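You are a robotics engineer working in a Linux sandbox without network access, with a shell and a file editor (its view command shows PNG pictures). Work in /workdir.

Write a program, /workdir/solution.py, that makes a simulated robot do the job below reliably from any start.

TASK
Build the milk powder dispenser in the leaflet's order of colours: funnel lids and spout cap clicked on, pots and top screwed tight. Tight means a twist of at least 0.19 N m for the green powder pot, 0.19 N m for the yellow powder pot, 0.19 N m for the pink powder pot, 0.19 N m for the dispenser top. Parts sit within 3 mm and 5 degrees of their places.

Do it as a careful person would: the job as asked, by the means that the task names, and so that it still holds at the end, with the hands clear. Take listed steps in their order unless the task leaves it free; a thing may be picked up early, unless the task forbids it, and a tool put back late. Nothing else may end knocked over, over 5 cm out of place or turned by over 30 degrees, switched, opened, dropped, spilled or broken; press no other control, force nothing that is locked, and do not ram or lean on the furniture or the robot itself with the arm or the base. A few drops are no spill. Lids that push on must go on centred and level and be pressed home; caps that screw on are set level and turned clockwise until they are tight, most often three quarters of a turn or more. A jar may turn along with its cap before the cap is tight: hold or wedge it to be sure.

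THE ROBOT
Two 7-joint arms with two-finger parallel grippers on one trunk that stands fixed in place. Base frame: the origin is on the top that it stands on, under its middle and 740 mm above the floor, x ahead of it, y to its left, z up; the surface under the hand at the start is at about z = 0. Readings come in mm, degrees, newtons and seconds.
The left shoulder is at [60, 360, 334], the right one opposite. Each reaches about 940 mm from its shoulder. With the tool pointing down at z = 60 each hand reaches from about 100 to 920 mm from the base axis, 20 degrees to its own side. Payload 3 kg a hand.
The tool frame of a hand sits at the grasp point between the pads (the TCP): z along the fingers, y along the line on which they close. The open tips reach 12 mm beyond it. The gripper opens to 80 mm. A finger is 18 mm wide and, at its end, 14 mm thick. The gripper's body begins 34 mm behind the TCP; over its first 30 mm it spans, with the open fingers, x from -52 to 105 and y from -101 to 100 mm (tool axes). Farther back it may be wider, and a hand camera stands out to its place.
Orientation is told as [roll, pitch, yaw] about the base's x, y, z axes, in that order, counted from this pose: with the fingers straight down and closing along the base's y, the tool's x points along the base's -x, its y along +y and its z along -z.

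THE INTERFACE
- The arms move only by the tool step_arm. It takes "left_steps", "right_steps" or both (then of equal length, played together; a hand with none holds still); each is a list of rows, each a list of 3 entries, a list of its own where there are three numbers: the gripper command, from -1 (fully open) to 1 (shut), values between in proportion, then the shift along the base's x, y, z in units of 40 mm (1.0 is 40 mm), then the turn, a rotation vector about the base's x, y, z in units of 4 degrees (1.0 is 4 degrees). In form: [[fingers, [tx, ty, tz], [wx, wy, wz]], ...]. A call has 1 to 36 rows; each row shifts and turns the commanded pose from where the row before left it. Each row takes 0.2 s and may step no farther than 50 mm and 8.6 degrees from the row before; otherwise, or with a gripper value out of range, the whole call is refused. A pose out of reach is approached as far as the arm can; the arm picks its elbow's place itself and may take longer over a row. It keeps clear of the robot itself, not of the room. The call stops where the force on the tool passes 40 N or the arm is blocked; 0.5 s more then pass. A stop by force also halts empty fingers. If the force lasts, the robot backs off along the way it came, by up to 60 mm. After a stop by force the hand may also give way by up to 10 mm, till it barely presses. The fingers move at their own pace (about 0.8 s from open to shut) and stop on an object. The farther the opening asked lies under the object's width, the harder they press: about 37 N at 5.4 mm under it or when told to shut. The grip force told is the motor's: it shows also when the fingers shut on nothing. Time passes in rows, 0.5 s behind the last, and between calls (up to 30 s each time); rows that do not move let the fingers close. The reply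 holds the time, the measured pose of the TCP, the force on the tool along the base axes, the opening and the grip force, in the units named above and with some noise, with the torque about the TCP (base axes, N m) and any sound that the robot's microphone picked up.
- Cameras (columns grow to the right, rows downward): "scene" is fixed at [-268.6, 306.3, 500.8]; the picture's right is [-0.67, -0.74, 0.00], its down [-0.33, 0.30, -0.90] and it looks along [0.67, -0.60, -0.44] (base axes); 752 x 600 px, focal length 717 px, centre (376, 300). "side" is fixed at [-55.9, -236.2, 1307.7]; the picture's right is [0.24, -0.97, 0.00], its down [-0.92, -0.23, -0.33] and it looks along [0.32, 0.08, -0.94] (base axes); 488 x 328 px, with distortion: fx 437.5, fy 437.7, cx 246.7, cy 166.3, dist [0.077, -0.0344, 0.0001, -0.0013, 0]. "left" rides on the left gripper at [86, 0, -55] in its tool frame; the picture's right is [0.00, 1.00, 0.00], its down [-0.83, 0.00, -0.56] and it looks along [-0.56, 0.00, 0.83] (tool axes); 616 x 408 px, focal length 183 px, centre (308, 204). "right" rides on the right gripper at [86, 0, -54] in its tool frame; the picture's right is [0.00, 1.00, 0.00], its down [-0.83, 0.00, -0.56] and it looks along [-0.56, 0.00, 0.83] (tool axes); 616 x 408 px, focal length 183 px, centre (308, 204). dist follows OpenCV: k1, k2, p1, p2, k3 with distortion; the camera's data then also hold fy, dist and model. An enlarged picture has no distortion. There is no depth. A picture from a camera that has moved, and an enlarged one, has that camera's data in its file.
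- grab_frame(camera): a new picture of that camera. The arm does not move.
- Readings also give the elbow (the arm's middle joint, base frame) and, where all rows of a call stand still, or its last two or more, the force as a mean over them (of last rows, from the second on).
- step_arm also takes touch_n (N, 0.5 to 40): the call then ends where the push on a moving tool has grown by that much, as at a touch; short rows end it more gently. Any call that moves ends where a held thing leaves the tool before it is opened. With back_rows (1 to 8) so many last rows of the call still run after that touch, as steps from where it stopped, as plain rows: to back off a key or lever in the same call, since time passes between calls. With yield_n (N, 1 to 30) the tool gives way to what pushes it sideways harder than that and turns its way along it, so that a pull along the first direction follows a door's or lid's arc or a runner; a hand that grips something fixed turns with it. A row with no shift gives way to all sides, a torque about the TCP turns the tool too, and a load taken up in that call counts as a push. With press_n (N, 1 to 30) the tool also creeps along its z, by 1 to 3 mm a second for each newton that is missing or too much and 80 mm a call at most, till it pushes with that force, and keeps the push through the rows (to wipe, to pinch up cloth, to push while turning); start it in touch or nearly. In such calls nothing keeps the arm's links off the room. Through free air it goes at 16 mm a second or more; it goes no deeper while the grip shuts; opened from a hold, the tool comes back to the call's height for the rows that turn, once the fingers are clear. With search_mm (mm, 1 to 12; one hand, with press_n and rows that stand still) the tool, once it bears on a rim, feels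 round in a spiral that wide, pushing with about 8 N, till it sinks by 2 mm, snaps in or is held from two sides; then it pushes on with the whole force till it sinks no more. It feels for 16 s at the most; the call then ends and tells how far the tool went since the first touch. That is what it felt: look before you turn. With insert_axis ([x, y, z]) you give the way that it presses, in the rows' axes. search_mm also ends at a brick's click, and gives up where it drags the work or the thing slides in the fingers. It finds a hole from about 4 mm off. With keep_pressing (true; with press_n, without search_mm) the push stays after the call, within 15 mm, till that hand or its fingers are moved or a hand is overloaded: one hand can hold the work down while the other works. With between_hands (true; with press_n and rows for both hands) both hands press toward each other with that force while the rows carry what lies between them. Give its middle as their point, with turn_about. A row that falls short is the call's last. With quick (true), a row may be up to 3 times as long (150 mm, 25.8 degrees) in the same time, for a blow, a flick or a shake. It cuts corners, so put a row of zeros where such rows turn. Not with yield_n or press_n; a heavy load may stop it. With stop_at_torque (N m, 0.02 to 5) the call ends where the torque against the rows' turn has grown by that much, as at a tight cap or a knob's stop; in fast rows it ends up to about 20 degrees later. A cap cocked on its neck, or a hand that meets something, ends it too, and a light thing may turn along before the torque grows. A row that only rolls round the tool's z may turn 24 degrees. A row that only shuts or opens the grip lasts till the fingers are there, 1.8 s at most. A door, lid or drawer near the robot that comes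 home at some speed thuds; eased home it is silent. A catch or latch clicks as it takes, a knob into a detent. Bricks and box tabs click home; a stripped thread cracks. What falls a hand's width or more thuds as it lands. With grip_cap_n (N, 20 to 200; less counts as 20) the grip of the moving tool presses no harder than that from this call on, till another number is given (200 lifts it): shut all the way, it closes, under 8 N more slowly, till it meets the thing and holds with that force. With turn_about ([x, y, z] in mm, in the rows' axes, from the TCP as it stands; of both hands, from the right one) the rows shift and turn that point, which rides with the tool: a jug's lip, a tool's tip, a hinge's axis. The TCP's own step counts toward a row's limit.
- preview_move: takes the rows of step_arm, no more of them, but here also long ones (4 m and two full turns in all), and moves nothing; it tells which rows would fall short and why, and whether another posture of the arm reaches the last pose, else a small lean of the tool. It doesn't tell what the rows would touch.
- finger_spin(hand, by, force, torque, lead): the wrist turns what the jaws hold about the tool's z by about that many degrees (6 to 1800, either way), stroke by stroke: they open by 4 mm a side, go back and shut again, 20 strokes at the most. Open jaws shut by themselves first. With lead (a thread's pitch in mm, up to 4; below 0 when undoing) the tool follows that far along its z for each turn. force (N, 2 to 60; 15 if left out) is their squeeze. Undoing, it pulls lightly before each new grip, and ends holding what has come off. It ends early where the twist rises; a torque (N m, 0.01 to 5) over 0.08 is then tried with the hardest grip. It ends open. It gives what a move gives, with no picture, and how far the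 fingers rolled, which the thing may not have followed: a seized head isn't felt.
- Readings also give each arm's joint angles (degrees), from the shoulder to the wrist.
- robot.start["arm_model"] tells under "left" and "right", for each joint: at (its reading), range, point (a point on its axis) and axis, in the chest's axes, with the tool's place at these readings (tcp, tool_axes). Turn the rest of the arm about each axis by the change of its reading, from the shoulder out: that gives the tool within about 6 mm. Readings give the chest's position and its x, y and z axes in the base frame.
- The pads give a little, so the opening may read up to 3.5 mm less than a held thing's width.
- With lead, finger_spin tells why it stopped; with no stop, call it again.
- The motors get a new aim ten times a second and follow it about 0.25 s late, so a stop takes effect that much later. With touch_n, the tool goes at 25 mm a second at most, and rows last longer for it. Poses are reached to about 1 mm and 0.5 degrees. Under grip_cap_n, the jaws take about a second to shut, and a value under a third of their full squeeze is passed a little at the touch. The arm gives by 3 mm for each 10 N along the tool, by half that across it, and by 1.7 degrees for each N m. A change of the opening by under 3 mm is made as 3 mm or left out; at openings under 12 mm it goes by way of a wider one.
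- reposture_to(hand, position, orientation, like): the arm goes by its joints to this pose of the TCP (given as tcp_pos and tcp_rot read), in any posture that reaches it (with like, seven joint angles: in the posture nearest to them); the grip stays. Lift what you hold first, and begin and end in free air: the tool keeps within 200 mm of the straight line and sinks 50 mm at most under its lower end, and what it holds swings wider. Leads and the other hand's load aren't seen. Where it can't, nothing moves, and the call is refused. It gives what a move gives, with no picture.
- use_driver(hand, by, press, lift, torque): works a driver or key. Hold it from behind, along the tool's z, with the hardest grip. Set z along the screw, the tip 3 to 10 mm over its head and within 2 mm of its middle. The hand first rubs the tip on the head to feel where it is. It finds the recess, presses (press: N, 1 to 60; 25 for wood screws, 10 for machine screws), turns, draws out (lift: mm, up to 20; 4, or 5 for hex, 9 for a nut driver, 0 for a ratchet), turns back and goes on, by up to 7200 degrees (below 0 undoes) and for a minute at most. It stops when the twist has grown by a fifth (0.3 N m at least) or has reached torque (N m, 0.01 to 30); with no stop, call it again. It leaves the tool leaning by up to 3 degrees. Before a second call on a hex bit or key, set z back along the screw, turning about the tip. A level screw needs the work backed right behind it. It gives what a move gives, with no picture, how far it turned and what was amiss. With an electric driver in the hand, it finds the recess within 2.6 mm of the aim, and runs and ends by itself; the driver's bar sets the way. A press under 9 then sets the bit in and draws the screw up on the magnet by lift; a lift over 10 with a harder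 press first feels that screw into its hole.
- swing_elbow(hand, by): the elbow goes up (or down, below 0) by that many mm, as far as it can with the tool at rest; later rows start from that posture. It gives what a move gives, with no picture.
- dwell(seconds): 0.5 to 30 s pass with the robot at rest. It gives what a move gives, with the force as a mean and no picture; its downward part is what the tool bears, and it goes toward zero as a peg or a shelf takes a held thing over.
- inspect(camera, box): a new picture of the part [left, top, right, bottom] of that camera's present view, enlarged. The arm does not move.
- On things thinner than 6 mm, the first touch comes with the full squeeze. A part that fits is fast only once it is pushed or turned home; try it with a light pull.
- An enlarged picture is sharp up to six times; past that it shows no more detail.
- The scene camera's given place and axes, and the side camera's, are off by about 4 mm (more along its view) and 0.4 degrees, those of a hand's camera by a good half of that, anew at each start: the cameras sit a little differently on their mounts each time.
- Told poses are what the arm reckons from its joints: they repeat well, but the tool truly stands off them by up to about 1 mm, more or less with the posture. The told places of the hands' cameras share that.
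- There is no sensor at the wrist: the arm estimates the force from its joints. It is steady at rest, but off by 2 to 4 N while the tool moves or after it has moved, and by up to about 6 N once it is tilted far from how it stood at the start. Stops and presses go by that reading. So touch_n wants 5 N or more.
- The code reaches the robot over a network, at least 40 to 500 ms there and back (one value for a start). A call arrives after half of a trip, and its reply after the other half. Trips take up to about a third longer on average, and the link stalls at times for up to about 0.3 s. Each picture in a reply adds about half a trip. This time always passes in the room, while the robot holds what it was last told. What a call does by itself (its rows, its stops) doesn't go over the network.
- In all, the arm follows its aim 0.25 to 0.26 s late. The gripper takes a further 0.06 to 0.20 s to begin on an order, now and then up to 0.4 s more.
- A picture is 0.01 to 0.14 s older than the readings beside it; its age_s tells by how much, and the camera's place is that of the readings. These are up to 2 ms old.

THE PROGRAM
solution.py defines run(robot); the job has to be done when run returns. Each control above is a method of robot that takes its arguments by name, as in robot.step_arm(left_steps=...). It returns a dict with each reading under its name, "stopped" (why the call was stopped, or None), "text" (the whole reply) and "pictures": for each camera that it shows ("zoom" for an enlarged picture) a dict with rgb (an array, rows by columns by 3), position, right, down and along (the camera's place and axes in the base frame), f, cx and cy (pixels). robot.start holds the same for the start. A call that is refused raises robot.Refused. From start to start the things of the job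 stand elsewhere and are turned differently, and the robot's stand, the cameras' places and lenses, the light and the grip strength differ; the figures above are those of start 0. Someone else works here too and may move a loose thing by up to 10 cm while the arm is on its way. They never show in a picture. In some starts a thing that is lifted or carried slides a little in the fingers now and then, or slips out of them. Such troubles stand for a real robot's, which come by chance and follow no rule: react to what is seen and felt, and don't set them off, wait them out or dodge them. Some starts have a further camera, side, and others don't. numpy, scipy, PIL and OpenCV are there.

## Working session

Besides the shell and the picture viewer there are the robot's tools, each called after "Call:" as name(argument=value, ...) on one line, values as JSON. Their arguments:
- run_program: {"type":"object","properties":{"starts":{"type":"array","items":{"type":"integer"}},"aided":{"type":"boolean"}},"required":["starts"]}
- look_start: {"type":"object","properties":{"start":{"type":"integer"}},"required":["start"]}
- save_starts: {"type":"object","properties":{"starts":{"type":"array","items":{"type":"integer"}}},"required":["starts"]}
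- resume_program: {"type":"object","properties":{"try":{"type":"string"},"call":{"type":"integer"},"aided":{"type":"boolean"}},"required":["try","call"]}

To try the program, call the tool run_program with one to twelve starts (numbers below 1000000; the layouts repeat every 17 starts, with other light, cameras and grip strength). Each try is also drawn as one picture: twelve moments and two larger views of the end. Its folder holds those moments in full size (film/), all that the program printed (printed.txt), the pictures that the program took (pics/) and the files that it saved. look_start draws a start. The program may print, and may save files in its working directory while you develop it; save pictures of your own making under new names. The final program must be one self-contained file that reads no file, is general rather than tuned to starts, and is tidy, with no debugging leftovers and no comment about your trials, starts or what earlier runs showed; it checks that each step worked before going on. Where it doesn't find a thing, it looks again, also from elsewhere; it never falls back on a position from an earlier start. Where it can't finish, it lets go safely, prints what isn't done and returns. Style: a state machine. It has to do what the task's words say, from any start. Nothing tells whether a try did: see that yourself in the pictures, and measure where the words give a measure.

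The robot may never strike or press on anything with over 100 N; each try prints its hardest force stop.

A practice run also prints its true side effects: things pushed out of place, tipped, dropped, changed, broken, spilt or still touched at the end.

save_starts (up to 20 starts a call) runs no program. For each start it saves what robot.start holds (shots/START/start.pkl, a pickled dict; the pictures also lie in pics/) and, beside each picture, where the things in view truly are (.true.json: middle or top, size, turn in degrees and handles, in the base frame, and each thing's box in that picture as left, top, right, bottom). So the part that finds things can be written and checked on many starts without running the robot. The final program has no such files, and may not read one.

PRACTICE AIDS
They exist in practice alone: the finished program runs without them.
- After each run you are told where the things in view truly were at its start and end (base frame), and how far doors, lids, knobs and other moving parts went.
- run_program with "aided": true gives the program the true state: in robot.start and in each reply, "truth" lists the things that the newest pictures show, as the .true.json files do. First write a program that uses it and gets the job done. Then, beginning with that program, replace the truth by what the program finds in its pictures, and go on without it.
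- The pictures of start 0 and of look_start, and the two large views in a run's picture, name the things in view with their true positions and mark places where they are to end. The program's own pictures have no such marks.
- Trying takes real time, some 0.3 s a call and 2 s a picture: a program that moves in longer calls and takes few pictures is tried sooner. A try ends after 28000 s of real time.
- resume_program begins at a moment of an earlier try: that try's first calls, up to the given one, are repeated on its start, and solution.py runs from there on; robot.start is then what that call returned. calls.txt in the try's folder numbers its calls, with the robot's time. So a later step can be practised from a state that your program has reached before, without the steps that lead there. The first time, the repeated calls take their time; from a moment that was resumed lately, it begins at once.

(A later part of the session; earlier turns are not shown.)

```bash
cd /workdir; cat src/45_view.py src/50_eyes.py
```

```text
# ------------------------------------------------------------------ pictures

OPPONENT = np.array([[0.33, 0.707, 0.408], [0.33, -0.707, 0.408], [0.33, 0.0, -0.816]], np.float32)
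RING = rot_z(np.arange(0.0, 360.0, 5.0))[:, :, 0]


class View:
    """A picture as log brightness and two colour axes, with its camera and the balls that may block its sight."""

    def __init__(self, picture, eye, blockers):
        self.eye = eye
        self.axes = np.array([picture[key] for key in ("right", "down", "along")], float).T
        self.focal, self.centre = float(picture["f"]), np.array([picture["cx"], picture["cy"]]) - 0.5
        self.image = np.log(np.asarray(picture["rgb"], np.float32) + 10) @ OPPONENT
        self.blockers = blockers[norm(blockers[:, :3] - self.eye) > blockers[:, 3] + 8]

    def pixels(self, points):
        local = (points - self.eye) @ self.axes
        return self.centre + self.focal * local[..., :2] / np.maximum(local[..., 2:], 1e-3)

    def scale(self, point):
        """Pixels to a millimetre."""
        return self.focal / max((point - self.eye) @ self.axes[:, 2], 1.0)

    def frames(self, points):
        pixels = self.pixels(points)
        return np.all((pixels > 2) & (pixels < np.array(self.image.shape[1::-1]) - 3), -1)

    def sees(self, points, margin=0.0):
        """Whether points lie in the picture with no part of the robot before them."""
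        length = norm(points - self.eye)[..., None]
        offset = self.blockers[:, :3] - self.eye
        along = (points - self.eye) @ offset.T / length
        nearest = np.clip(along, 0, length)
        square = (offset * offset).sum(-1) - 2 * nearest * along + nearest ** 2
        return self.frames(points) & np.all(square > (self.blockers[:, 3] + margin) ** 2, -1)

    def open_pixels(self):
        """A picture that is one where nothing of the robot is in the way."""
        rows, columns = self.image.shape[:2]
        pixels = np.stack(np.meshgrid(np.arange(4, columns, 8), np.arange(4, rows, 8)), -1)
        rays = np.dstack([(pixels - self.centre) / self.focal, np.ones(pixels.shape[:2])]) @ self.axes.T
        return cv2.resize(self.sees(self.eye + 2000 * rays).astype(np.float32), (columns, rows))

    def sample(self, image, points):
        pixels = self.pixels(points).astype(np.float32).reshape(-1, 2)
        rows = np.resize(pixels, (len(pixels) // 512 + 1, 512, 2))
        values = cv2.remap(image, rows, None, cv2.INTER_LINEAR, borderMode=cv2.BORDER_REPLICATE)
        return values.reshape(-1, *image.shape[2:])[:len(pixels)].reshape(points.shape[:-1] + image.shape[2:])

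    def slopes(self, blur):
        """Both derivatives of the picture; a step of one gives a peak of one."""
        soft = cv2.GaussianBlur(self.image, (0, 0), blur)
        return [cv2.Sobel(soft, cv2.CV_32F, *order, scale=0.31 * np.hypot(blur, 1)) for order in ((1, 0), (0, 1))]


def outline(pieces, eye):
    """Points on the edges that round pieces on one axis show to an eye, and the edges' directions there.

    Pieces are pairs of a profile and the height of its foot; all is in their own frame."""
    points, tangents, on_rim = [], [], []
    heading = np.degrees(np.arctan2(eye[1], eye[0]))
    for profile, foot in pieces:
        radius, height, sharp = (np.array(profile) + [0, foot, 0]).T
        normals = unit(np.c_[np.diff(height), -np.diff(radius)])
        for k in range(1, len(profile) - 1):
            ring = RING[::1 if radius[k] > 15 else 2]
            place = radius[k] * ring + height[k] * UP
            before, after = (((n[0] * ring + n[1] * UP) * (eye - place)).sum(-1) > 0 for n in normals[k - 1:k + 1])
            shown = (before != after) | (before & after & bool(sharp[k]))
            points += list(place[shown])
            tangents += list(np.cross(UP, ring[shown]))
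            on_rim += list((before != after)[shown])
            (nr, nz), length = normals[k], np.hypot(radius[k + 1] - radius[k], height[k + 1] - height[k])
            cosine = (nr * radius[k] + nz * (height[k] - eye[2])) / max(nr * norm(eye[:2]), 1e-6)
            for side in (-1, 1) if abs(cosine) < 1 and length > 3 else ():
                out = rot_z(heading + side * np.degrees(np.arccos(cosine)))[:, 0]
                a, b = (radius[i] * out + height[i] * UP for i in (k, k + 1))
                line = np.linspace(a, b, int(length * norm(np.cross(unit(b - a), unit(eye - a))) / 2.5) + 3)[1:-1]
                points += list(line)
                tangents += [unit(b - a)] * len(line)
                on_rim += [True] * len(line)
    points = np.array(points)
    sight = points[:, None] + unit(eye - points)[:, None] * np.arange(1.0, 130.0)[:, None]
    free = np.ones(len(points), bool)
    for profile, foot in pieces:
        radius, height, _ = np.array(profile).T
        inside = norm(sight[..., :2]) < np.interp(sight[..., 2] - foot, height, radius, 0, 0) - 0.15
        free &= ~inside.any(-1)
    return points[free], np.array(tangents)[free], np.array(on_rim)[free]


@dataclass
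class Fit:
    foot: np.ndarray
    up: np.ndarray
    quality: float


def fit_outline(view, pieces, foot, axes, reach, trust=0.0, pitch=1.3):
    """Moves round pieces until their outline lies on the picture's edges.

    They start with their foot there and upright in the given axes; reach tells how far they may shift along those
    axes and tip about the second and the first, in mm and degrees; trust how much staying put is worth."""
    reach = np.array(reach, float)
    free = np.flatnonzero(reach)
    pivot = pieces[-1][1] + pieces[-1][0][-1][1] / 2
    scale = view.scale(foot + pivot * axes[:, 2])

    def pose(values):
        full = np.zeros(np.shape(values)[:-1] + (5,))
        full[..., free] = values
        turned = axes @ rot_y(full[..., 3]) @ rot_x(full[..., 4])
        return foot + full[..., :3] @ axes.T + pivot * (axes[:, 2] - turned[..., 2]), turned

    def scorer(values, blur):
        origin, turned = pose(values)
        points, tangents, on_rim = outline(pieces, (view.eye - origin) @ turned)
        seen = view.sees(origin + points @ turned.T)
        points, tangents, weights = points[seen], tangents[seen], np.where(on_rim[seen], 1.0, 0.5)
        run = unit(view.pixels(origin + (points + 0.1 * tangents) @ turned.T) - view.pixels(origin + points @ turned.T))
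        slopes = view.slopes(max(blur * scale, 0.7))

        def score(values):
            origin, turned = pose(values)
            placed_points = origin[..., None, :] + points @ np.swapaxes(turned, -1, -2)
            du, dv = (view.sample(slope, placed_points) for slope in slopes)
            across, along = norm(du * run[:, 1:] - dv * run[:, :1]), norm(du * run[:, :1] + dv * run[:, 1:])
            strength = np.maximum(across - along, 0)
            doubt = trust * np.log1p(((4 * values / reach[free]) ** 2).sum(-1))
            return strength / (strength + 0.12) @ weights / max(weights.sum(), 25.0) - doubt
        return score

    pitch = max(pitch, 0.8 / scale)
    steps = np.array([pitch, pitch, 1.5 * pitch, 3 * pitch, 3 * pitch])[free]
    ranges = [np.linspace(-r, r, 2 * int(np.ceil(r / s)) + 1) for r, s in zip(reach[free], steps)]
    grid = np.stack(np.meshgrid(*ranges), -1).reshape(-1, len(free))
    score = scorer(np.zeros(len(free)), 0.6 * pitch)
    values = grid[np.argmax(np.concatenate([score(grid[i:i + 500]) for i in range(0, len(grid), 500)]))]
    for blur in (0.6, 0.3):
        score = scorer(values, blur)
        simplex = values + np.vstack([0 * steps, np.diag(steps * blur)])
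        result = minimize(lambda v: -score(v), values, method="Nelder-Mead",
                          options={"initial_simplex": simplex, "xatol": 0.03, "fatol": 1e-4})
        values = result.x
    origin, turned = pose(values)
    return Fit(origin, turned[:, 2], -result.fun)


# ------------------------------------------------------------------- finding

GOOD_FIT, SURE_FIT = 0.33, 0.48
REACH = 900.0
IN_HAND_ERROR = np.array([1.5, 1.5, 1.5, 3.0])
IN_HAND_NOISE = np.array([0.7, 9.0, 1.0, 2.0])


def colour_match(contrast, colour):
    """From 0 to 1: how well a contrast against a grey ground is that of this colour."""
    chroma = contrast[..., 1] + 1j * contrast[..., 2]
    if colour == "white":
        return np.clip(contrast[..., 0] / 0.3, 0, 1) * np.clip(2 - np.abs(chroma) / 0.1, 0, 1)
    chroma = chroma * np.exp(-1j * np.radians(HUES[colour]))
    return np.clip((chroma.real - 2 * np.abs(chroma.imag)) / 0.18, 0, 1)


def likeness(view, part, spots):
    """From 0 to 1: how much of the part's colour shows where it would be if it stood at these spots."""
    kind = part.kind
    middles = np.c_[spots, np.full(len(spots), part.foot + kind.height / 2)][:, None]
    ground = np.median(view.sample(view.image, middles + (kind.radius + 8 + 0.4 * kind.height) * RING[::5]), 1)
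    body = view.sample(view.image, middles + kind.radius * np.vstack([0.8 * RING[::9], 0.55 * RING[4::18]]))
    return colour_match(body - ground[:, None], part.colour).mean(-1)


def fit_fallen(view, part, xy, reach):
    """The best fit among the ways in which a part can lie; its foot is the point of the table under the middle.

    A part with a closed top shows its upright outline also when upside down, so that one has to win clearly."""
    kind = part.kind

    def lying(axes, xy, reach, pitch=1.3):
        half = axes[:, 2] * kind.height / 2
        fit = fit_outline(view, [(kind.profile, 0.0)], at(xy, kind.depth(axes[:, 2])) - half, axes, reach, pitch=pitch)
        return replace(fit, foot=at(fit.foot + fit.up * kind.height / 2, 0))

    upright, inverted = (lying(axes, xy, (reach, reach, 0, 0)) for axes in (np.eye(3), rot_x(180.0)))
    if kind is LID:
        leaning = lying(rot_x(180.0), inverted.foot, (6, 6, 0, 30, 30), 2.0)
        others = [leaning] * int(leaning.up[2] > -0.98)
    else:
        others = [lying(rot_z(heading) @ rot_x(90.0), xy, (reach, 0, reach, 15), 2.0) for heading in range(0, 360, 30)]
    handicap = 0.09 * (kind in (CAP, TOP))
    return max(upright, inverted, *others, key=lambda fit: fit.quality + handicap * (fit is inverted))


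def find_leaflet(views):
    """The pose of the card whose edges show best, with a mark from 0 to 1."""
    def border(margin):
        along, down = np.linspace(0.04, 0.96, 8), np.linspace(0.1, 0.95, 5)
        across = np.r_[along, along[::2], 0 * down + margin / 420, 0 * down + 1 - margin / 420]
        down = np.r_[0 * along + 1 - margin / 300, 0 * along[::2] + margin / 300, down, down]
        return Leaflet(np.zeros(2), 0.0).face(across, down)

    def marks(poses, margin):
        inner, outer = (border(m) @ np.swapaxes(rot_z(poses[:, 2]), 1, 2) + poses[:, None] * [1, 1, 0] for m in (margin, -margin))
        total, count = 0.0, 0.0
        for view, (light, clear) in zip(views, images):
            shown = view.sample(clear, inner) * view.sample(clear, outer)
            step = np.tanh((view.sample(light, inner) - view.sample(light, outer)) / 0.2)
            total, count = total + (shown * step).sum(-1), count + shown.sum(-1)
        return total / (0.5 * count + 8 * len(views))

    images = [(cv2.GaussianBlur(view.image[..., 0], (0, 0), 0.8), view.open_pixels()) for view in views]
    poses = np.stack(np.meshgrid(np.arange(150.0, REACH, 16), np.arange(-600.0, 600, 16), np.arange(-170.0, -9, 4)), -1).reshape(-1, 3)
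    behind = (unit(poses[:, :2]) * rot_z(poses[:, 2])[:, :2, 1]).sum(-1)
    poses = poses[(behind > 0.3) & (norm(poses[:, :2]) > 300) & (norm(poses[:, :2]) < REACH)]
    coarse = np.concatenate([marks(poses[i:i + 5000], 14.0) for i in range(0, len(poses), 5000)])
    nudges = np.stack(np.meshgrid(*[np.linspace(-1, 1, 7)] * 3), -1).reshape(-1, 3) * [12, 12, 3]
    poses = poses[np.argsort(-coarse)[:30]]
    for size, margin in ((1.0, 6.0), (0.35, 4.0)):
        poses = (poses[:, None] + size * nudges).reshape(-1, 3)
        fine = marks(poses, margin)
        poses = poses[np.argsort(-fine)[:10]]
    return Leaflet(poses[0, :2], poses[0, 2]), fine.max()


def read_order(view, leaflet):
    """The order of colours in the leaflet's first eight cells, or None where it is not clear."""
    shares = np.zeros((4, len(HUES)))
    for cell in range(8):
        across, down = np.meshgrid(cell % 4 + np.linspace(0.1, 0.9, 24), cell // 4 + np.linspace(0.05, 0.7, 20))
        points = leaflet.face(across / 4, 0.12 + 0.29 * down).reshape(-1, 3)
        seen, colours = view.sees(points), view.sample(view.image, points)
        if seen.mean() > 0.7:
            contrast = colours[seen] - np.median(colours[seen], 0)
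            shares[cell // 2] += [colour_match(contrast, colour).mean() for colour in HUES]
    order = shares.argmax(1)
    ranked = np.sort(shares, 1)
    if len(set(order)) < 4 or np.any(ranked[:, -1] < 1.5 * ranked[:, -2] + 0.01):
        return None
    return [list(HUES)[i] for i in order]


class Eyes:
    """Finds and measures things with the hands' cameras."""

    def __init__(self, rig, table):
        self.rig, self.table = rig, table
        self.lens, self.mount = {}, {}
        for arm in rig.arms:
            picture = rig.robot.start["pictures"][arm.name]
            self.mount[arm] = (np.array(picture["position"]) - arm.pos) @ arm.axes
            self.lens[arm] = View(picture, self.mount[arm], NO_LOAD)
            self.lens[arm].axes = arm.axes.T @ self.lens[arm].axes
        self.bias = np.zeros(4)

    def view(self, arm, point=None, size=50.0, loaded=True):
        """A new picture; with a point, enlarged so as to show that far around it."""
        if point is None:
            picture = self.rig.call("grab_frame", camera=arm.name)["pictures"][arm.name]
        else:
            lens, local = self.lens[arm], (point - arm.pos) @ arm.axes
            whole = np.array(lens.image.shape[1::-1]) / 2
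            stretch = norm(local - lens.eye) * lens.scale(local) / lens.focal
            half = whole * np.clip(size * lens.scale(local) * stretch / whole[1], 1 / 6, 1)
            middle = np.clip(lens.pixels(local), half, 2 * whole - half)
            picture = self.rig.call("inspect", camera=arm.name, box=[*map(float, np.r_[middle - half, middle + half])])["pictures"]["zoom"]
        own = arm.all_balls()
        own = own if loaded else own[:len(own) - len(arm.load)]
        blockers = np.vstack([MAST, own, self.rig.other(arm).all_balls()])
        return View(picture, arm.pos + arm.axes @ self.mount[arm], blockers)

    def _fit(self, view, part, xy, reach, depth=0.0):
        pieces = [(p.kind.profile, p.foot) for p in self.table.pile(part)][-3:]
        fit = fit_outline(view, pieces, at(xy, 0), np.eye(3), (reach, reach, depth, 0))
        fit.quality *= min(1.0, 1.5 * likeness(view, part, fit.foot[None, :2])[0])
        return fit

    def _identify(self, arm, xy, rivals):
        """Which of the rivals is near xy, with its fit; None if none is. An upright lid is told by its dark spout."""
        view = self.view(arm, at(xy, rivals[0].foot + rivals[0].kind.height / 2), 70.0)
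        best, found = SURE_FIT, None
        for part in rivals:
            fit = fit_fallen(view, part, xy, 22.0) if part.fallen else self._fit(view, part, xy, 22.0)
            mouth = fit.foot + (part.top - 1) * UP
            inner, outer = (np.median(view.sample(view.image, mouth + radius * RING[::9])[:, 0]) for radius in (4, 17))
            self.note("candidate", part, xy, fit.quality, inner - outer, fit.up[2])  # dev
            if fit.quality > best and (part.foot > 0 or fit.up[2] < 0.5 or (inner < outer - 0.4) == (part.kind is LID)):
                best, found = fit.quality, (part, fit)
        return found

    def _in_sight(self, view, part, spots):
        """Whether the part would show at these spots, in line with no other thing."""
        middles = np.c_[spots, np.full(len(spots), part.foot + part.kind.height / 2)]
        sight = middles[:, None] + np.linspace(0, 0.9, 30)[:, None] * (view.eye - middles)[:, None]
        shown = view.sees(middles[:, None] + part.kind.radius * RING[::9]).all(-1)
        shown &= self.table.leaflet.distance(sight).min(-1) > 12
        for other in self.table.parts:
            if other.xy is not None and other is not self.table.held and other not in self.table.pile(part):
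                miss = norm(np.cross(unit(middles - view.eye), other.middle - view.eye))
                shown &= miss > np.hypot(other.kind.radius, other.kind.height / 2) + 6
        return shown

    def _candidates(self, view, part):
        """Places that show the part's colour and that no known part accounts for, best first."""
        spots = np.stack(np.meshgrid(np.arange(-300.0, REACH, 6), np.arange(-REACH, REACH, 6)), -1).reshape(-1, 2)
        spots = spots[(norm(spots) < REACH) & view.frames(np.c_[spots, np.full(len(spots), part.foot)])]
        if part.xy is not None:
            spots = spots[(norm(spots - part.xy) < 130) & (norm(spots - part.xy) > 30)]
        marks = likeness(view, part, spots) if len(spots) else np.zeros(0)
        spots = spots[np.argsort(-marks)[:min((marks > (0.35 if part.fallen else 0.6)).sum(), 1500)]]
        while len(spots := spots[self._in_sight(view, part, spots)]):
            near = norm(spots - spots[0]) < 1.6 * part.kind.radius
            yield spots[near][:12].mean(0)
            spots = spots[~near]

    def read_leaflet(self):
        """Finds the leaflet and gives its order of colours, or None."""
        views = [self.view(arm) for arm in self.rig.arms]
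        leaflet, mark = find_leaflet(views)
        self.note("leaflet", leaflet, mark)  # dev
        if mark < 0.45:
            return None
        middle = leaflet.face(0.5, 0.45)
        for arm in sorted(self.rig.arms, key=lambda arm: norm(arm.pos - middle)):
            order = read_order(self.view(arm, middle, 220.0), leaflet)
            if order:
                self.table.leaflet = leaflet
                return order
        return None

    def scan(self, arm):
        """Checks the known places in one wide picture, and takes a close look at colours that show elsewhere."""
        table, view = self.table, self.view(arm)
        parts = [p for p in table.stack if p.kind is not CAP][-1:] + table.loose()
        parts, unsure = [p for p in parts if p.xy is None or not p.fallen], []
        for part in parts:
            if part.xy is None or not self._in_sight(view, part, part.xy[None])[0]:
                unsure.append(part)
            elif likeness(view, part, part.xy + 5 * RING[::18, :2]).max() < 0.35:
                table.place(part, None)
                unsure.append(part)
            elif norm(part.middle - view.eye) < 280 and part.foot == 0:
                fit = self._fit(view, part, part.xy, 12.0)
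                if fit.quality > SURE_FIT:
                    table.place(part, fit.foot)
        for part in unsure:
            for xy in islice(self._candidates(view, part), 3):
                found = self._identify(arm, xy, [part] + [p for p in unsure if p.colour == part.colour and p is not part])
                if found:
                    seen, fit = found
                    table.place(seen, fit.foot)
                    seen.up = fit.up
                    if seen is part:
                        break

    def measure(self, arm, part, depth=4.0):
        """Where the foot of the part's pile is seen, from near by; None if it is not there."""
        fit = self._fit(self.view(arm, part.middle, part.kind.radius + 24), part, part.xy, 6.0 + depth, depth)
        self.note("measure", part, fit.foot, fit.quality)  # dev
        return fit.foot if fit.quality > GOOD_FIT else None

    def locate(self, arm, part):
        """Notes the part's exact place. Its apparent size and the table's known level both tell its distance."""
        if part.fallen:
            fit = fit_fallen(self.view(arm, part.middle, part.kind.radius + 34), part, part.xy, 14.0)
            self.note("lies", part, fit.up, fit.quality, self.err(part, fit.foot), self.T.get(part.name, {}).get("tilt"))  # dev
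            part.xy, part.up = fit.foot[:2], fit.up
            if part.tipped or fit.quality < GOOD_FIT:
                return fit.quality > GOOD_FIT
            part.fallen = False
        foot = self.measure(arm, part)
        if foot is None:
            return False
        sight = at(foot, part.middle[2]) - arm.pos - arm.axes @ self.mount[arm]
        self.table.place(part, foot - 0.5 * sight * foot[2] / sight[2])
        return True

    def calibrate(self, arm, sightings):
        """Corrects the camera's place from one part's foot as seen with the hand in different turns."""
        rows = np.vstack([np.c_[np.eye(3)[:, :2], -axes] for _, axes in sightings])
        feet = np.concatenate([foot for foot, _ in sightings])
        solution = np.linalg.lstsq(rows, feet, rcond=None)[0]
        self.note("calibrate", arm.name, solution, rows @ solution - feet)  # dev
        if np.abs(rows @ solution - feet).max() > 1.5 or norm(solution[2:]) > 12:
            return False
        self.mount[arm] = self.mount[arm] + solution[2:]
        return True

    def in_hand(self, arm, fresh=False):
        """Notes how the held part sits now. What a fresh grip seems to be off by is taken as the camera's error."""
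        grip = self.table.grip
        kind = grip.part.kind
        foot, up = arm.pos + arm.axes @ grip.foot, arm.axes @ grip.up
        axes = np.c_[np.cross(arm.axes[:, 1], up), arm.axes[:, 1], up]
        view = self.view(arm, foot + up * kind.height / 2, kind.radius + 22, loaded=False)
        fit = fit_outline(view, [(kind.profile, 0.0)], foot, axes, (7, 1.3, 9, 12), trust=0.02)
        shift = (fit.foot - foot + (fit.up - up) * kind.height / 2) @ axes
        change = np.r_[shift, np.degrees(np.arcsin(fit.up @ axes[:, 0]))]
        self.note("in_hand", grip.part, change, fit.quality, fresh)  # dev
        if fit.quality < GOOD_FIT:
            return False
        if fresh:
            self.bias = np.clip(change, -IN_HAND_ERROR, IN_HAND_ERROR)
        change = change - self.bias
        if np.any(np.abs(change) > IN_HAND_NOISE):
            tipped = axes @ rot_y(change[3] if abs(change[3]) > IN_HAND_NOISE[3] else 0.0)[:, 2]
            foot = foot + axes @ (change[:3] * [1, 0, 1]) + (up - tipped) * kind.height / 2
            grip.foot, grip.up = (foot - arm.pos) @ arm.axes, tipped @ arm.axes
            arm.load = grip.balls()
        return True
```

```bash
cd /workdir; sed -n 1,290p src/60_job.py
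```

```text
# ----------------------------------------------------------------------- job

TWIST_AIMED = 0.42
EASY_GRASP = 2.0
TRIES = 10
LOOKOUTS = (("right", (400, -330), 0), ("left", (350, 90), 0), ("left", (350, 90), -150), ("right", (400, -330), 120),
            ("left", (280, 200), 180), ("right", (280, -150), 180), ("right", (350, -400), -90), ("left", (300, 150), 90),
            ("left", (400, -100), -60), ("right", (300, -50), 45))


class Job:
    """The state machine. Each state does one thing, checks it and names the next state."""

    def __init__(self, robot):
        self.rig = Rig(robot)
        self.table = Table()
        self.plan = Planner(self.rig, self.table)
        self.eyes = Eyes(self.rig, self.table)
        self.steps = list(self.table.parts)
        self.fast = []
        self.uncalibrated = list(self.rig.arms)
        self.arm = self.rig.arms[0]
        self.way = self.cargo = self.spot = self.site = None
        self.shunned = []
        self.retreat = []
        self.thread_left = 0.0
        self.offered = False
        self.rounds, self.troubles, self.misses = Counter(), Counter(), Counter()

    @property
    def part(self):
        """The part that is being worked on."""
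        return self.steps[len(self.fast)]

    def run(self):
        state, endings = self.take_stand, iter((self.give_up, self.give_up, self.abandon))
        while state:
            try:
                state = state()
            except Exception as trouble:
                print(f"{state.__name__}: {trouble}")
                isinstance(trouble, Trouble) or print(__import__("traceback").format_exc())  # dev
                self.troubles[len(self.fast)] += 1
                state = self.recover if self.troubles[len(self.fast)] <= TRIES else next(endings, None)
        undone = [part.name for part in self.steps if part not in self.fast]
        print("Not done: " + ", ".join(undone) if undone else "The dispenser is built.")

    # -- shared moves

    def make_way(self, arm, needed):
        """Takes an arm out of a space that is given as balls."""
        if gap_between(arm.all_balls(), needed) < 70:
            scene = self.plan.scene(arm, floor=TRAVEL_FLOOR)
            any(self.rig.travel(scene, away) for away in self.plan.ways_out(arm, needed))

    def go(self, ways):
        """Has the other arm make way, then travels to the start of the first way that there is a route to."""
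        for way in ways[:1] + ways[1:40:8]:
            arm, other = way.arm, self.rig.other(way.arm)
            postures = np.array([*np.linspace(arm.joints, way.path[0], 5)[1:], *way.path[::3]])
            self.make_way(other, np.concatenate(arm.all_balls(postures)))
            if gap_between(arm.all_balls(way.path), other.all_balls()).min() < 10:
                continue
            if self.rig.travel(self.plan.scene(arm, floor=TRAVEL_FLOOR), way.path[0]):
                self.way = way
                return arm
        raise Trouble("there is no free way for the arm")

    def go_empty(self, ways, part):
        """Opens the fingers for this part first."""
        opening = part.gripped_like.opening
        for arm in self.rig.arms:
            if any(way.arm is arm for way in ways[:40]) and abs(arm.opening - opening) > 1:
                self.rig.grip(arm, opening)
        self.arm = self.go(ways)

    def reach_down(self, part, pos, axes):
        """Brings the open fingers round a part, by touch for the last stretch."""
        arm = self.arm
        self.rig.move(arm, pos + back_off(axes) * (part.posts()[-1][3] + 20 - pos[2]) / HOVER, axes)
        if self.rig.move(arm, pos, axes, pace=5.0, touch_n=9.0, may_stop=True):
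            raise Trouble(f"the fingers met something over the {part.name}")
        self.rig.settle(arm, pos, axes, within=0.7)

    def shut(self, arm, width):
        """Shuts the fingers on something of that width."""
        self.rig.grip(arm, 0.0)
        if abs(arm.width - width) > 5:
            raise Trouble(f"the {arm.name} fingers shut to {arm.width} mm, not {width}")

    def attach(self, part, foot, up):
        """Notes that the working hand holds a part that lies so."""
        arm = self.arm
        self.table.grip = Grip(part, (foot - arm.pos) @ arm.axes, up @ arm.axes)
        arm.load = self.table.grip.balls()

    def take(self, part):
        self.shut(self.arm, part.gripped_like.grip_width)
        self.attach(part, part.middle - part.up * part.kind.height / 2, part.up)

    def check_grip(self, fresh=False):
        part = self.table.held
        if abs(self.arm.width - part.gripped_like.grip_width) > 5 or not (part.tipped or self.eyes.in_hand(self.arm, fresh)):
            raise Trouble(f"the {part.name} is not in the fingers as it was")

    def held_foot(self):
        return self.arm.pos + self.arm.axes @ self.table.grip.foot

    def let_go(self):
        part = self.table.held
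        self.table.place(part, self.held_foot())
        self.arm.load, self.table.grip = NO_LOAD, None
        self.rig.grip(self.arm, part.gripped_like.opening)

    def ease(self):
        """Takes the push off, so that the hand stays put when it opens."""
        self.rig.step(self.arm, rows=5, press_n=2.0)

    def lower(self, depth):
        """Gently down, until it touches."""
        self.rig.step(self.arm, -depth * UP, pace=1.0, touch_n=6.0, may_stop=True)

    def set_down(self):
        """Lowers what is held until it stands on the table, and lets go."""
        height = lambda: self.held_foot()[2] - self.table.held.foot
        if height() > 12:
            self.rig.step(self.arm, (10 - height()) * UP, pace=5.0, touch_n=9.0, may_stop=True)
        self.lower(max(height(), 0.0) + 6)
        self.let_go()

    def release_hold(self):
        """The holder opens and goes back the way it came."""
        holder = self.rig.other(self.arm)
        self.rig.grip(holder, 80.0)
        while self.retreat:
            joints = self.retreat.pop()
            try:
                self.rig.move(holder, *holder.tool(joints), pace=12.0)
            except Trouble:
                self.rig.reposture(holder, holder.joints, joints)

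    def fittings(self, arm):
        seat = self.table.seat_of(self.part)
        return self.plan.fittings(arm, self.part, seat.xy, seat.foot + self.part.kind.lands)

    def ranked(self, ways):
        """Ways of both arms to handle the next part, best first. A flipped wrist would tilt it on its way."""
        flipped = lambda way: abs(way.path[0, 4]) > 110
        return sorted(ways, key=lambda way: 0.5 * self.plan.cramp(way.arm, self.part, self.site) + 6 * flipped(way) - way.score)

    def shun_site(self, why):
        """Has the stack moved elsewhere."""
        self.shunned = [*self.shunned[-2:], self.table.stack[0].xy]
        self.site = None
        raise Trouble(why)

    # -- states that look

    def take_stand(self):
        for arm in self.rig.arms:
            self.rig.step(arm, (LOOKOUT_HEIGHT - arm.pos[2]) * UP, pace=35.0)
        for arm, (_, xy, _) in zip(self.rig.arms, LOOKOUTS):
            self.rig.move(arm, at(xy, LOOKOUT_HEIGHT), tool_axes(0.0), pace=35.0)
        return self.read_leaflet

    def read_leaflet(self):
        for turn in (0.0, 40.0, -80.0):
            for arm in self.rig.arms if turn else ():
                self.rig.step(arm, turn=turn * UP, spin=20.0)
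            order = self.eyes.read_leaflet()
            if order:
                self.steps[:8] = [self.table.part(kind, colour) for colour in order for kind in (POT, LID)]
                self.table.stack, self.fast = self.steps[:1], self.steps[:1]
                return self.decide
        raise Trouble("the leaflet cannot be read")

    def search(self):
        for name, xy, yaw in LOOKOUTS:
            ways = self.plan.lookouts(self.rig.arms[name == "left"], xy, yaw)
            if ways:
                self.eyes.scan(self.go(ways))
            if not self.table.lost():
                return self.decide
        for part in self.table.lost():
            self.table.lose(part)
        raise Trouble("not found: " + ", ".join(part.name for part in self.table.lost()))

    def calibrate(self):
        """Looks at one part from three sides, to learn where the hand's camera truly sits."""
        arm = self.uncalibrated[0]
        marks = [part for part in self.table.parts if part.kind in (POT, LID)]
        marks.sort(key=lambda part: abs(norm(part.xy - arm.shoulder[:2]) - 480))
        for part in marks[self.troubles[len(self.fast)] % 3:]:
            ways = self.plan.rolls(arm, part)
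            if ways and ways[0].score > 8:
                self.go(ways)
                self.eyes.scan(arm)
                break
        else:
            raise Trouble(f"there is no room to turn the {arm.name} hand over a part")
        if part.xy is None or norm(part.xy - arm.pos[:2]) > 25:
            return self.decide
        sightings = []
        for turn in (0.0, -90.0, -90.0):
            if turn:
                self.rig.step(arm, turn=turn * UP, spin=20.0)
            sightings.append((self.eyes.measure(arm, part, depth=10.0), arm.axes))
        if any(foot is None for foot, _ in sightings) or not self.eyes.calibrate(arm, sightings):
            raise Trouble(f"the looks at the {part.name} disagree")
        self.uncalibrated.remove(arm)
        return self.decide

    def decide(self):
        table = self.table
        self.rounds[len(self.fast)] += 1
        if self.rounds[len(self.fast)] > 8 * TRIES:
            raise Trouble("the work does not get on")
        if table.leaflet is None:
            return self.take_stand
        if table.lost():
            return self.search
        if self.uncalibrated:
            return self.calibrate
        if table.held and table.held.tipped:
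            return self.turn_over if table.held.inverted and not self.offered else self.stand_up
        if table.held:
            return self.carry if self.spot is None else self.put_down
        if any(part.tipped for part in table.parts):
            return self.approach_tipped
        if len(self.fast) == len(self.steps):
            return self.finish
        if self.site is None or norm(table.stack[0].xy - self.site) > 25:
            return self.choose_site
        return self.regrip if self.part in table.stack else self.approach

    # -- states that fetch

    def choose_site(self):
        """Picks where the stack shall stand, and goes to fetch it if that is elsewhere."""
        top, plan = self.table.stack[-1], self.plan
        self.site = self.spot = plan.site(self.steps, self.shunned)
        if norm(self.site - top.xy) < 25:
            return self.decide
        options = [plan.grasps(arm, top, lean=lean) for lean in (0.0, *LEANS) for arm in self.rig.arms
                   if plan.grasps(arm, top, self.site, lean)]
        ways = max(filter(None, options), default=[], key=lambda ways: ways[0].score - 0.6 * abs(lean_of(ways[0].axes)))
        if not ways:
            self.shunned = [*self.shunned[-2:], self.site]
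            raise Trouble(f"no hand can take the {top.name} to the chosen place")
        self.cargo = top
        self.go_empty(ways, top)
        return self.grasp

    def approach(self):
        """Goes over the next part. One that no hand can take straight to the stack is first set elsewhere."""
        part, plan, arms = self.part, self.plan, self.rig.arms
        self.cargo, self.spot = part, None
        takers = [arm for arm in arms if self.fittings(arm)]
        ways = self.ranked(way for arm in takers for way in plan.grasps(arm, part))
        if takers and (not ways or ways[0].score < EASY_GRASP):
            needed = ways[0].score + 6 if ways else -np.inf
            options = filter(None, (plan.grasps(arm, part, lean=lean) for lean in (0.0, *LEANS) for arm in arms))
            for option in sorted(options, key=lambda ways: 0.2 * abs(lean_of(ways[0].axes)) - ways[0].score)[:4]:
                if option[0].score > needed:
                    self.spot = plan.better_spot(option[0].arm, part, lean_of(option[0].axes), takers)
                if self.spot is not None:
                    ways = option
                    break
        if not ways:
            self.shun_site(f"no hand can bring the {part.name} to the stack")
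        self.go_empty(ways, part)
        return self.grasp

    def grasp(self):
        arm, part, axes = self.arm, self.cargo, self.way.axes
        planned, up = part.xy, part.up
        self.eyes.scan(arm)
        if self.table.lost() or norm(part.xy - planned) > 12:
            return self.decide
        if not self.eyes.locate(arm, part):
            self.table.place(part, None)
            raise Trouble(f"the {part.name} is not where it was")
        if part.up @ up < 0.95:
            raise Trouble(f"the {part.name} lies otherwise than it seemed")
        pos = part.grip_point(lean_of(axes))
        if self.plan.scene(arm, self.table.pile(part)).hand_gap(pos, axes) < -2:
            raise Trouble(f"there is less room round the {part.name} than it seemed")
        self.reach_down(part, pos, axes)
```

```bash
cd /workdir; sed -n 290,560p src/60_job.py; cat tmp/dev.py tmp/offl.py
```

```text
        self.reach_down(part, pos, axes)
        self.take(part)
        self.table.vacated.append(part.xy)
        self.check_grip(fresh=True)
        self.rig.step(arm, back_off(axes), pace=12.0)
        return self.decide

    def put_down(self):
        arm, part = self.arm, self.table.held
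        self.go(self.plan.grasps(arm, part, self.spot, self.table.grip.lean))
        self.check_grip()
        pos, axes = self.table.grip.tool_pose(at(self.spot, part.foot), self.way.axes)
        self.rig.move(arm, pos + 11 * UP, axes, pace=12.0)
        self.set_down()
        self.rig.step(arm, back_off(arm.axes))
        return self.decide

    def carry(self):
        """Takes the part next to the stack; if it cannot be fitted there, back to the table."""
        ways = self.fittings(self.arm)
        if not ways:
            self.spot = self.plan.spare_spot(self.arm)
            return self.put_down
        self.go(ways)
        return self.set_on

    # -- states that right a part that has tipped over

    def approach_tipped(self):
        self.cargo = part = next(part for part in self.table.parts if part.tipped)
        self.offered = False
        ways = sorted((way for arm in self.rig.arms for way in self.plan.pickups(arm, part)), key=lambda way: -way.score)
        if not ways:
            self.table.lose(part)
            raise Trouble(f"no hand can take the {part.name} as it lies")
        self.go_empty(ways, part)
        return self.grasp

    def stand_up(self):
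        """Sets a tipped part down with a leaning hand; one that lay on its side comes onto its foot."""
        arm, part = self.arm, self.table.held
        self.go(self.plan.uprightings(arm))
        self.check_grip()
        pos, axes = arm.tool(self.way.path[-1])
        self.rig.move(arm, pos + back_off(axes) / 5, axes, pace=12.0)
        self.rig.move(arm, pos, axes, pace=2.0, touch_n=6.0, may_stop=True)
        self.let_go()
        self.table.lose(part)
        self.rig.step(arm, back_off(axes), pace=8.0)
        return self.decide

    def turn_over(self):
        """Passes an upside-down part to the other hand, which takes it by its top."""
        giver, taker, part, rig = self.arm, self.rig.other(self.arm), self.table.held, self.rig
        self.offered = True
        rig.grip(taker, part.kind.opening)
        self.go(self.plan.handovers(giver))
        self.check_grip()
        scene = self.plan.scene(taker, floor=TRAVEL_FLOOR)
        way = next((way for way in self.plan.takings(giver, giver.joints)[:12:4] if rig.travel(scene, way.path[0])), None)
        if way is None:
            raise Trouble(f"the other hand cannot reach the {part.name}")
        self.retreat.append(taker.joints)
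        rig.move(taker, *taker.tool(way.path[-1]), pace=5.0, touch_n=12.0)
        self.shut(taker, part.kind.grip_width)
        foot, up = self.held_foot(), giver.axes @ self.table.grip.up
        self.retreat.clear()
        self.let_go()
        self.arm, part.up = taker, UP
        self.attach(part, foot, up)
        rig.step(giver, -STANDOFF * giver.axes[:, 2], pace=12.0)
        self.spot = self.plan.spare_spot(taker)
        return self.put_down

    # -- states that fit

    def set_on(self):
        """Sets the part on the stack. After a miss it aims a little to one side."""
        arm, part = self.arm, self.part
        seat = self.table.seat_of(part)
        planned = seat.xy
        self.check_grip()
        if not self.eyes.locate(arm, seat) or norm(seat.xy - planned) > 12:
            self.table.place(seat, None)
            self.eyes.scan(arm)
            raise Trouble("the stack is not where it was")
        lands = seat.foot + part.kind.lands
        aside = 1.5 * (self.misses[part] > 1) * rot_z(137.0 * self.misses[part])[:, 0]
        pos, axes = self.table.grip.tool_pose(at(seat.xy, lands) + aside, self.way.axes)
        self.rig.move(arm, pos + (self.table.stack[-1].top + 8 - lands) * UP, axes, pace=12.0)
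        self.rig.settle(arm, pos + 9 * UP, axes)
        self.rig.sounds.clear()
        self.lower(14.0)
        above = self.held_foot()[2] - lands
        self.eyes.note("landed", part, above + part.kind.lands)  # dev
        if above > 3.0:
            self.misses[part] += 1
            raise Trouble(f"the {part.name} sits {above:.1f} mm too high")
        if not part.kind.screws:
            return self.click
        self.table.mount(part)
        self.thread_left = part.kind.lands - part.kind.seats
        return self.screw

    def click(self):
        arm, part = self.arm, self.part
        for force in (14.0, 30.0, 30.0):
            if not self.rig.heard("snap", "click"):
                self.rig.step(arm, rows=8, press_n=force, may_stop=True)
        self.ease()
        self.eyes.note("pressed", part, self.held_foot()[2] - self.table.seat_of(part).foot, self.rig.sounds)  # dev
        if not self.rig.heard("snap", "click"):
            self.misses[part] += 1
            raise Trouble(f"the {part.name} did not click")
        self.table.mount(part)
        self.fast.append(part)
        self.let_go()
        return self.withdraw

    def screw(self):
        """Clockwise strokes under a push run the thread down; once it is home, the stack turns along."""
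        arm, part = self.arm, self.part
        for _ in range(6):
            if not self.table.held:
                self.rig.step(arm, turn=STROKE * UP, spin=20.0)
                self.take(part)
            height = arm.pos[2]
            self.rig.step(arm, turn=-STROKE * UP, press_n=12.0 if self.thread_left > 2 else 24.0)
            self.ease()
            sunk = height - arm.pos[2]
            self.thread_left -= sunk
            self.eyes.note("stroke", part, sunk, self.rig.sounds)  # dev
            self.let_go()
            slid = part.foot + part.kind.grip_height + max(self.thread_left, 0.0) - arm.pos[2]
            if slid > 0.7:
                self.rig.step(arm, slid * UP)
            if self.thread_left < (2.0 if sunk < 1.5 else -0.5):
                return self.tighten
        raise Trouble(f"the {part.name} does not run down its thread")

    def bring_holder(self):
        """Rolls the turning hand aside and brings the other one near. Gives the lift of the stack and its way."""
        arm, holder, rolled = self.arm, self.rig.other(self.arm), 0.0
        if holder.opening < 80:
            self.rig.grip(holder, 80.0)
        for roll, lift, way in islice(self.plan.holds(arm, arm.joints, self.part), 5):
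            if roll != rolled:
                self.rig.step(arm, turn=(roll - rolled) * UP, spin=20.0)
                rolled = roll
            if self.rig.travel(self.plan.scene(holder, floor=TRAVEL_FLOOR), way.path[0]):
                self.eyes.note("hold", roll, lift, way.score, way.path[0])  # dev
                return lift, way
        self.misses[self.part] += 1
        raise Trouble("the other hand cannot reach the lid")

    def tighten(self):
        """The other hand holds the lid below and feels the twist; a low stack is lifted for it."""
        arm, holder, part, rig = self.arm, self.rig.other(self.arm), self.part, self.rig
        lift, way = self.bring_holder()
        self.take(part)
        if lift:
            self.check_grip(fresh=True)
            rig.step(arm, lift * UP, pace=10.0)
            self.check_grip()
        pos = self.held_foot() - HOLD_BELOW * UP
        for back in (STANDOFF, 0.0):
            self.retreat.append(holder.joints)
            rig.move(holder, pos - back * way.axes[:, 2], way.axes, pace=10.0)
        rig.settle(holder, pos, way.axes, within=0.7)
        self.shut(holder, POT.grip_width)
        self.shut(arm, part.kind.grip_width)
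        rest, twist = holder.moment[2], 0.0
        for _ in range(int(TWIST_ROOM / 2)):
            rig.step(arm, turn=-2 * UP)
            twist = rest - holder.moment[2]
            self.eyes.note("twist", twist)  # dev
            if twist >= TWIST_AIMED:
                self.fast.append(part)
                break
        self.eyes.note("twisted", part, holder.width, holder.force, arm.force, rig.sounds)  # dev
        self.release_hold()
        if lift:
            self.set_down()
        else:
            self.let_go()
        if part not in self.fast:
            raise Trouble(f"the {part.name} took a twist of only {twist:.2f} N m")
        return self.withdraw

    def regrip(self):
        """Goes back to a part that is on its thread but not yet tight, in a way that lets the other hand hold."""
        part = self.part
        ways = self.ranked(way for arm in self.rig.arms for way in self.fittings(arm)[:60:10])
        ways = list(islice((way for way in ways if any(self.plan.holds(way.arm, way.path[-1], part))), 2))
        if not ways or self.misses[part] >= 3:
            self.misses[part] = 0
            self.shun_site("both hands cannot work on the stack where it stands")
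        self.go_empty(ways, part)
        if not self.eyes.locate(self.arm, part):
            self.table.place(part, None)
            raise Trouble("the stack is not where it was")
        self.reach_down(part, at(part.xy, part.foot + part.kind.grip_height), self.way.axes)
        self.take(part)
        return self.screw

    def withdraw(self):
        top = self.table.stack[-1]
        self.rig.step(self.arm, HOVER * UP)
        if not self.eyes.locate(self.arm, top):
            self.table.place(top, None)
            raise Trouble("the stack does not stand as it should")
        return self.decide

    # -- states that end or mend

    def come_clear(self):
        """Brings both hands back to free air. A loose part stays in the hand if it is still there."""
        arm, table = self.arm, self.table
        if self.retreat:
            self.release_hold()
        if table.held and arm.width < table.held.gripped_like.grip_width - 9:
            table.lose(table.held)
            arm.load, table.grip = NO_LOAD, None
        if table.held in table.stack and not table.held.tipped:
            self.set_down()
        if not table.held and arm.opening < 40:
            self.rig.grip(arm, 80.0)
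        if table.leaflet and arm.axes[2, 2] < -0.4 and self.plan.scene(arm, floor=TRAVEL_FLOOR).hand_gap(arm.pos, arm.axes) < 0:
            self.rig.step(arm, back_off(arm.axes), pace=12.0)

    def recover(self):
        self.come_clear()
        return self.decide

    def finish(self):
        """Takes both hands well away from the stack."""
        for top, arm in product(self.table.stack[-1:], self.rig.arms):
            if top.xy is not None:
                self.make_way(arm, balls((at(top.xy, 0), at(top.xy, top.top), 80.0)))

    def give_up(self):
        self.come_clear()
        if self.table.held and self.table.held.tipped:
            self.stand_up()
        elif self.table.held:
            self.spot = self.plan.spare_spot(self.arm)
            self.put_down()
        return self.finish

    def abandon(self):
        """Sets what is held down right where it is."""
        if self.table.held:
            self.rig.step(self.arm, (16 - self.arm.pos[2]) * UP, pace=5.0, touch_n=7.0, may_stop=True)
            self.let_go()
            self.rig.step(self.arm, -HOVER * self.arm.axes[:, 2], pace=12.0)
        return self.finish


def run(robot):
    Job(robot).run()


import pickle, time, traceback, builtins
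LOG = open('log.txt', 'w')
def print(*a):
    builtins.print(*a, file=LOG, flush=True)
    if not str(a[0]).startswith((' ', '[')): builtins.print(*a)
np.set_printoptions(precision=2, suppress=True, linewidth=220)
class DevEyes(Eyes):
    """Logs against the truth (where there is one) and saves the pictures."""
    def __init__(self, rig, table):
        super().__init__(rig, table)
        self.T = {}; self.n = 0; self.calls = 0
        self.take(rig.robot.start)
        call = rig.call
        def spy(control, **k):
            self.calls += 1
            r = call(control, **k); self.take(r); self.last = r
            extra = [l for l in r['text'].split('\n') if 'heard' in l or 'reach' in l or 'left the' in l or 'slid' in l or 'slip' in l]
            if extra and control != 'inspect': print('   call', self.calls, control, [e[:200] for e in extra])
            return r
        rig.call = spy
    def take(self, r):
        for t in r.get('truth', []):
            o = self.T.get(t['name'])
            if o and not self.table.held and t['name'] not in [p.name for p in self.table.stack] and norm(np.subtract(t['centre'], o['centre'])) > 3: print('   TRUTH MOVED', t['name'], o['centre'], t['centre'], t['tilt'])
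            self.T[t['name']] = t
    def view(self, arm, point=None, size=50.0, loaded=True):
        v = super().view(arm, point, size, loaded); self.arm = arm
        c = self.last['pictures']['zoom' if point is not None else arm.name]
        d = dict(c); d['rgb'] = cv2.imencode('.png', c['rgb'])[1]; self.n += 1; g = self.table.grip
        pickle.dump(dict(tag=traceback.extract_stack(limit=2)[0].name, arm=arm.name, cam=d, eye=v.eye, blockers=v.blockers, part=None, point=point, truth=dict(self.T), pos=arm.pos, axes=arm.axes, joints={a.name: a.joints for a in self.rig.arms},
                         stack=[p.name for p in self.table.stack], held=g and (g.part.name, g.foot, g.up), known={p.name: p.xy for p in self.table.parts}, leaflet=self.table.leaflet and (self.table.leaflet.middle, self.table.leaflet.yaw), call=self.calls), open(f'shot_{self.n:03d}.pkl', 'wb'))
        return v
    def err(self, part, xy):
        t = self.T.get(part.name)
        return 'no truth' if t is None or xy is None else xy[:2] - t['centre'][:2]
    def scan(self, arm):
        before = {p: p.xy for p in self.table.parts}; n = self.n + 1
        super().scan(arm)
        print(f'  scan #{n} {arm.name}', *[f'{p.name[:3]}{p.kind.name[-3:]} {"LOST" if p.xy is None else np.round(self.err(p, p.xy)) if self.T else p.xy.round()}' for p in self.table.parts if p.xy is not before[p]])
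    def note(self, what, *a):
        if what == 'candidate': print(f'    cand #{self.n}', a[0].name, a[1].round(), '%.2f %.2f %.2f' % a[2:])
        elif what == 'measure': print(f'  measure #{self.n}', a[0].name, self.arm.name, 'err', self.err(a[0], a[1]), 'z %.1f q %.2f' % (a[1][2], a[2]), 'tilt', self.T.get(a[0].name, {}).get('tilt'))
        elif what == 'in_hand':
            g = self.table.grip; t = self.T.get(a[0].name); arm = self.arm
            true = t and (np.array(t['centre']) - arm.pos - arm.axes @ (g.foot + g.up * a[0].kind.height / 2)) @ (arm.axes @ TOOL_DOWN if abs(g.lean) < 9 else arm.axes)
            print(f'  in_hand #{self.n}', a[0].name, a[1] - (0 if a[3] else self.bias), 'q %.2f' % a[2], 'fresh' if a[3] else '', 'true', true, t and t['tilt'], 'w', arm.width)
        elif what == 'twist': print('      twist %.2f' % a[0])
        elif what in ('pressed', 'twisted') and self.T:
            self.rig.call('grab_frame', camera='scene'); part = a[0]
            seat = self.table.seat_of(part); x, b, c = self.T[part.name], self.T[seat.name], self.T[self.table.stack[0].name]
            print(' ', what, part.name, *a[1:], 'true z', x['foot_top_z'][0] - b['foot_top_z'][0], 'rel', (x['yaw'] - b['yaw']) % 360, 'base', c['centre'], c['tilt'])
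        else: print(' ', what, *[x.name if isinstance(x, Part) else round(x, 2) if isinstance(x, float) else x for x in a])
Eyes = DevEyes
def run(robot):
    job = Job(robot); go = job.go
    def spy(ways):
        arm = go(ways); print(f'[{job.eyes.calls}] {traceback.extract_stack(limit=2)[0].name} {job.part.name if len(job.fast) < 10 else "-"} {arm.name} score {job.way.score:.0f} lean {lean_of(job.way.axes):.0f} spot {job.spot}'); return arm
    job.go = spy
    job.run()
"""Offline job from a logged shot: job_at(run, shot)."""
import sys,glob,os,warnings,pickle,time; sys.path.insert(0,'/workdir/tmp'); warnings.simplefilter('ignore')
from mock import *; from mapview import *
src=''.join(open(f).read() for f in sorted(glob.glob('/workdir/src/*.py'))+['/workdir/tmp/eyes_truth.py']); exec(src)
np.set_printoptions(precision=1,suppress=True,linewidth=200)
def job_at(run,shot):
    d=pickle.load(open(f'/workdir/runs/{run}/shot_{shot:03d}.pkl','rb'))
    lay=int(run.split('start')[1])%17
    m=Mock(globals(),lay,None); j=Job(m); t=j.table; by={p.name:p for p in t.parts}
    for n,xy in d['known'].items(): by[n].xy=xy
    t.leaflet=Leaflet(*d['leaflet']); j.uncalibrated=[]
    for n in d['stack']:
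        p=by[n]
        if t.stack: p.foot=t.seat_of(p).foot+p.kind.seats; p.xy=t.stack[0].xy
        t.stack.append(p); j.fast.append(p)
    for a in j.rig.arms:
        a.joints=np.array(d['joints'][a.name]); a.pos,a.axes=a.tool(a.joints)
    j.arm=[a for a in j.rig.arms if a.name==d['arm']][0]
    if d['held']:
        t.grip=Grip(by[d['held'][0]],*d['held'][1:]); j.arm.load=t.grip.balls(); j.arm.width=t.held.kind.grip_width
    j.site=t.stack[0].xy
    return j,d
```

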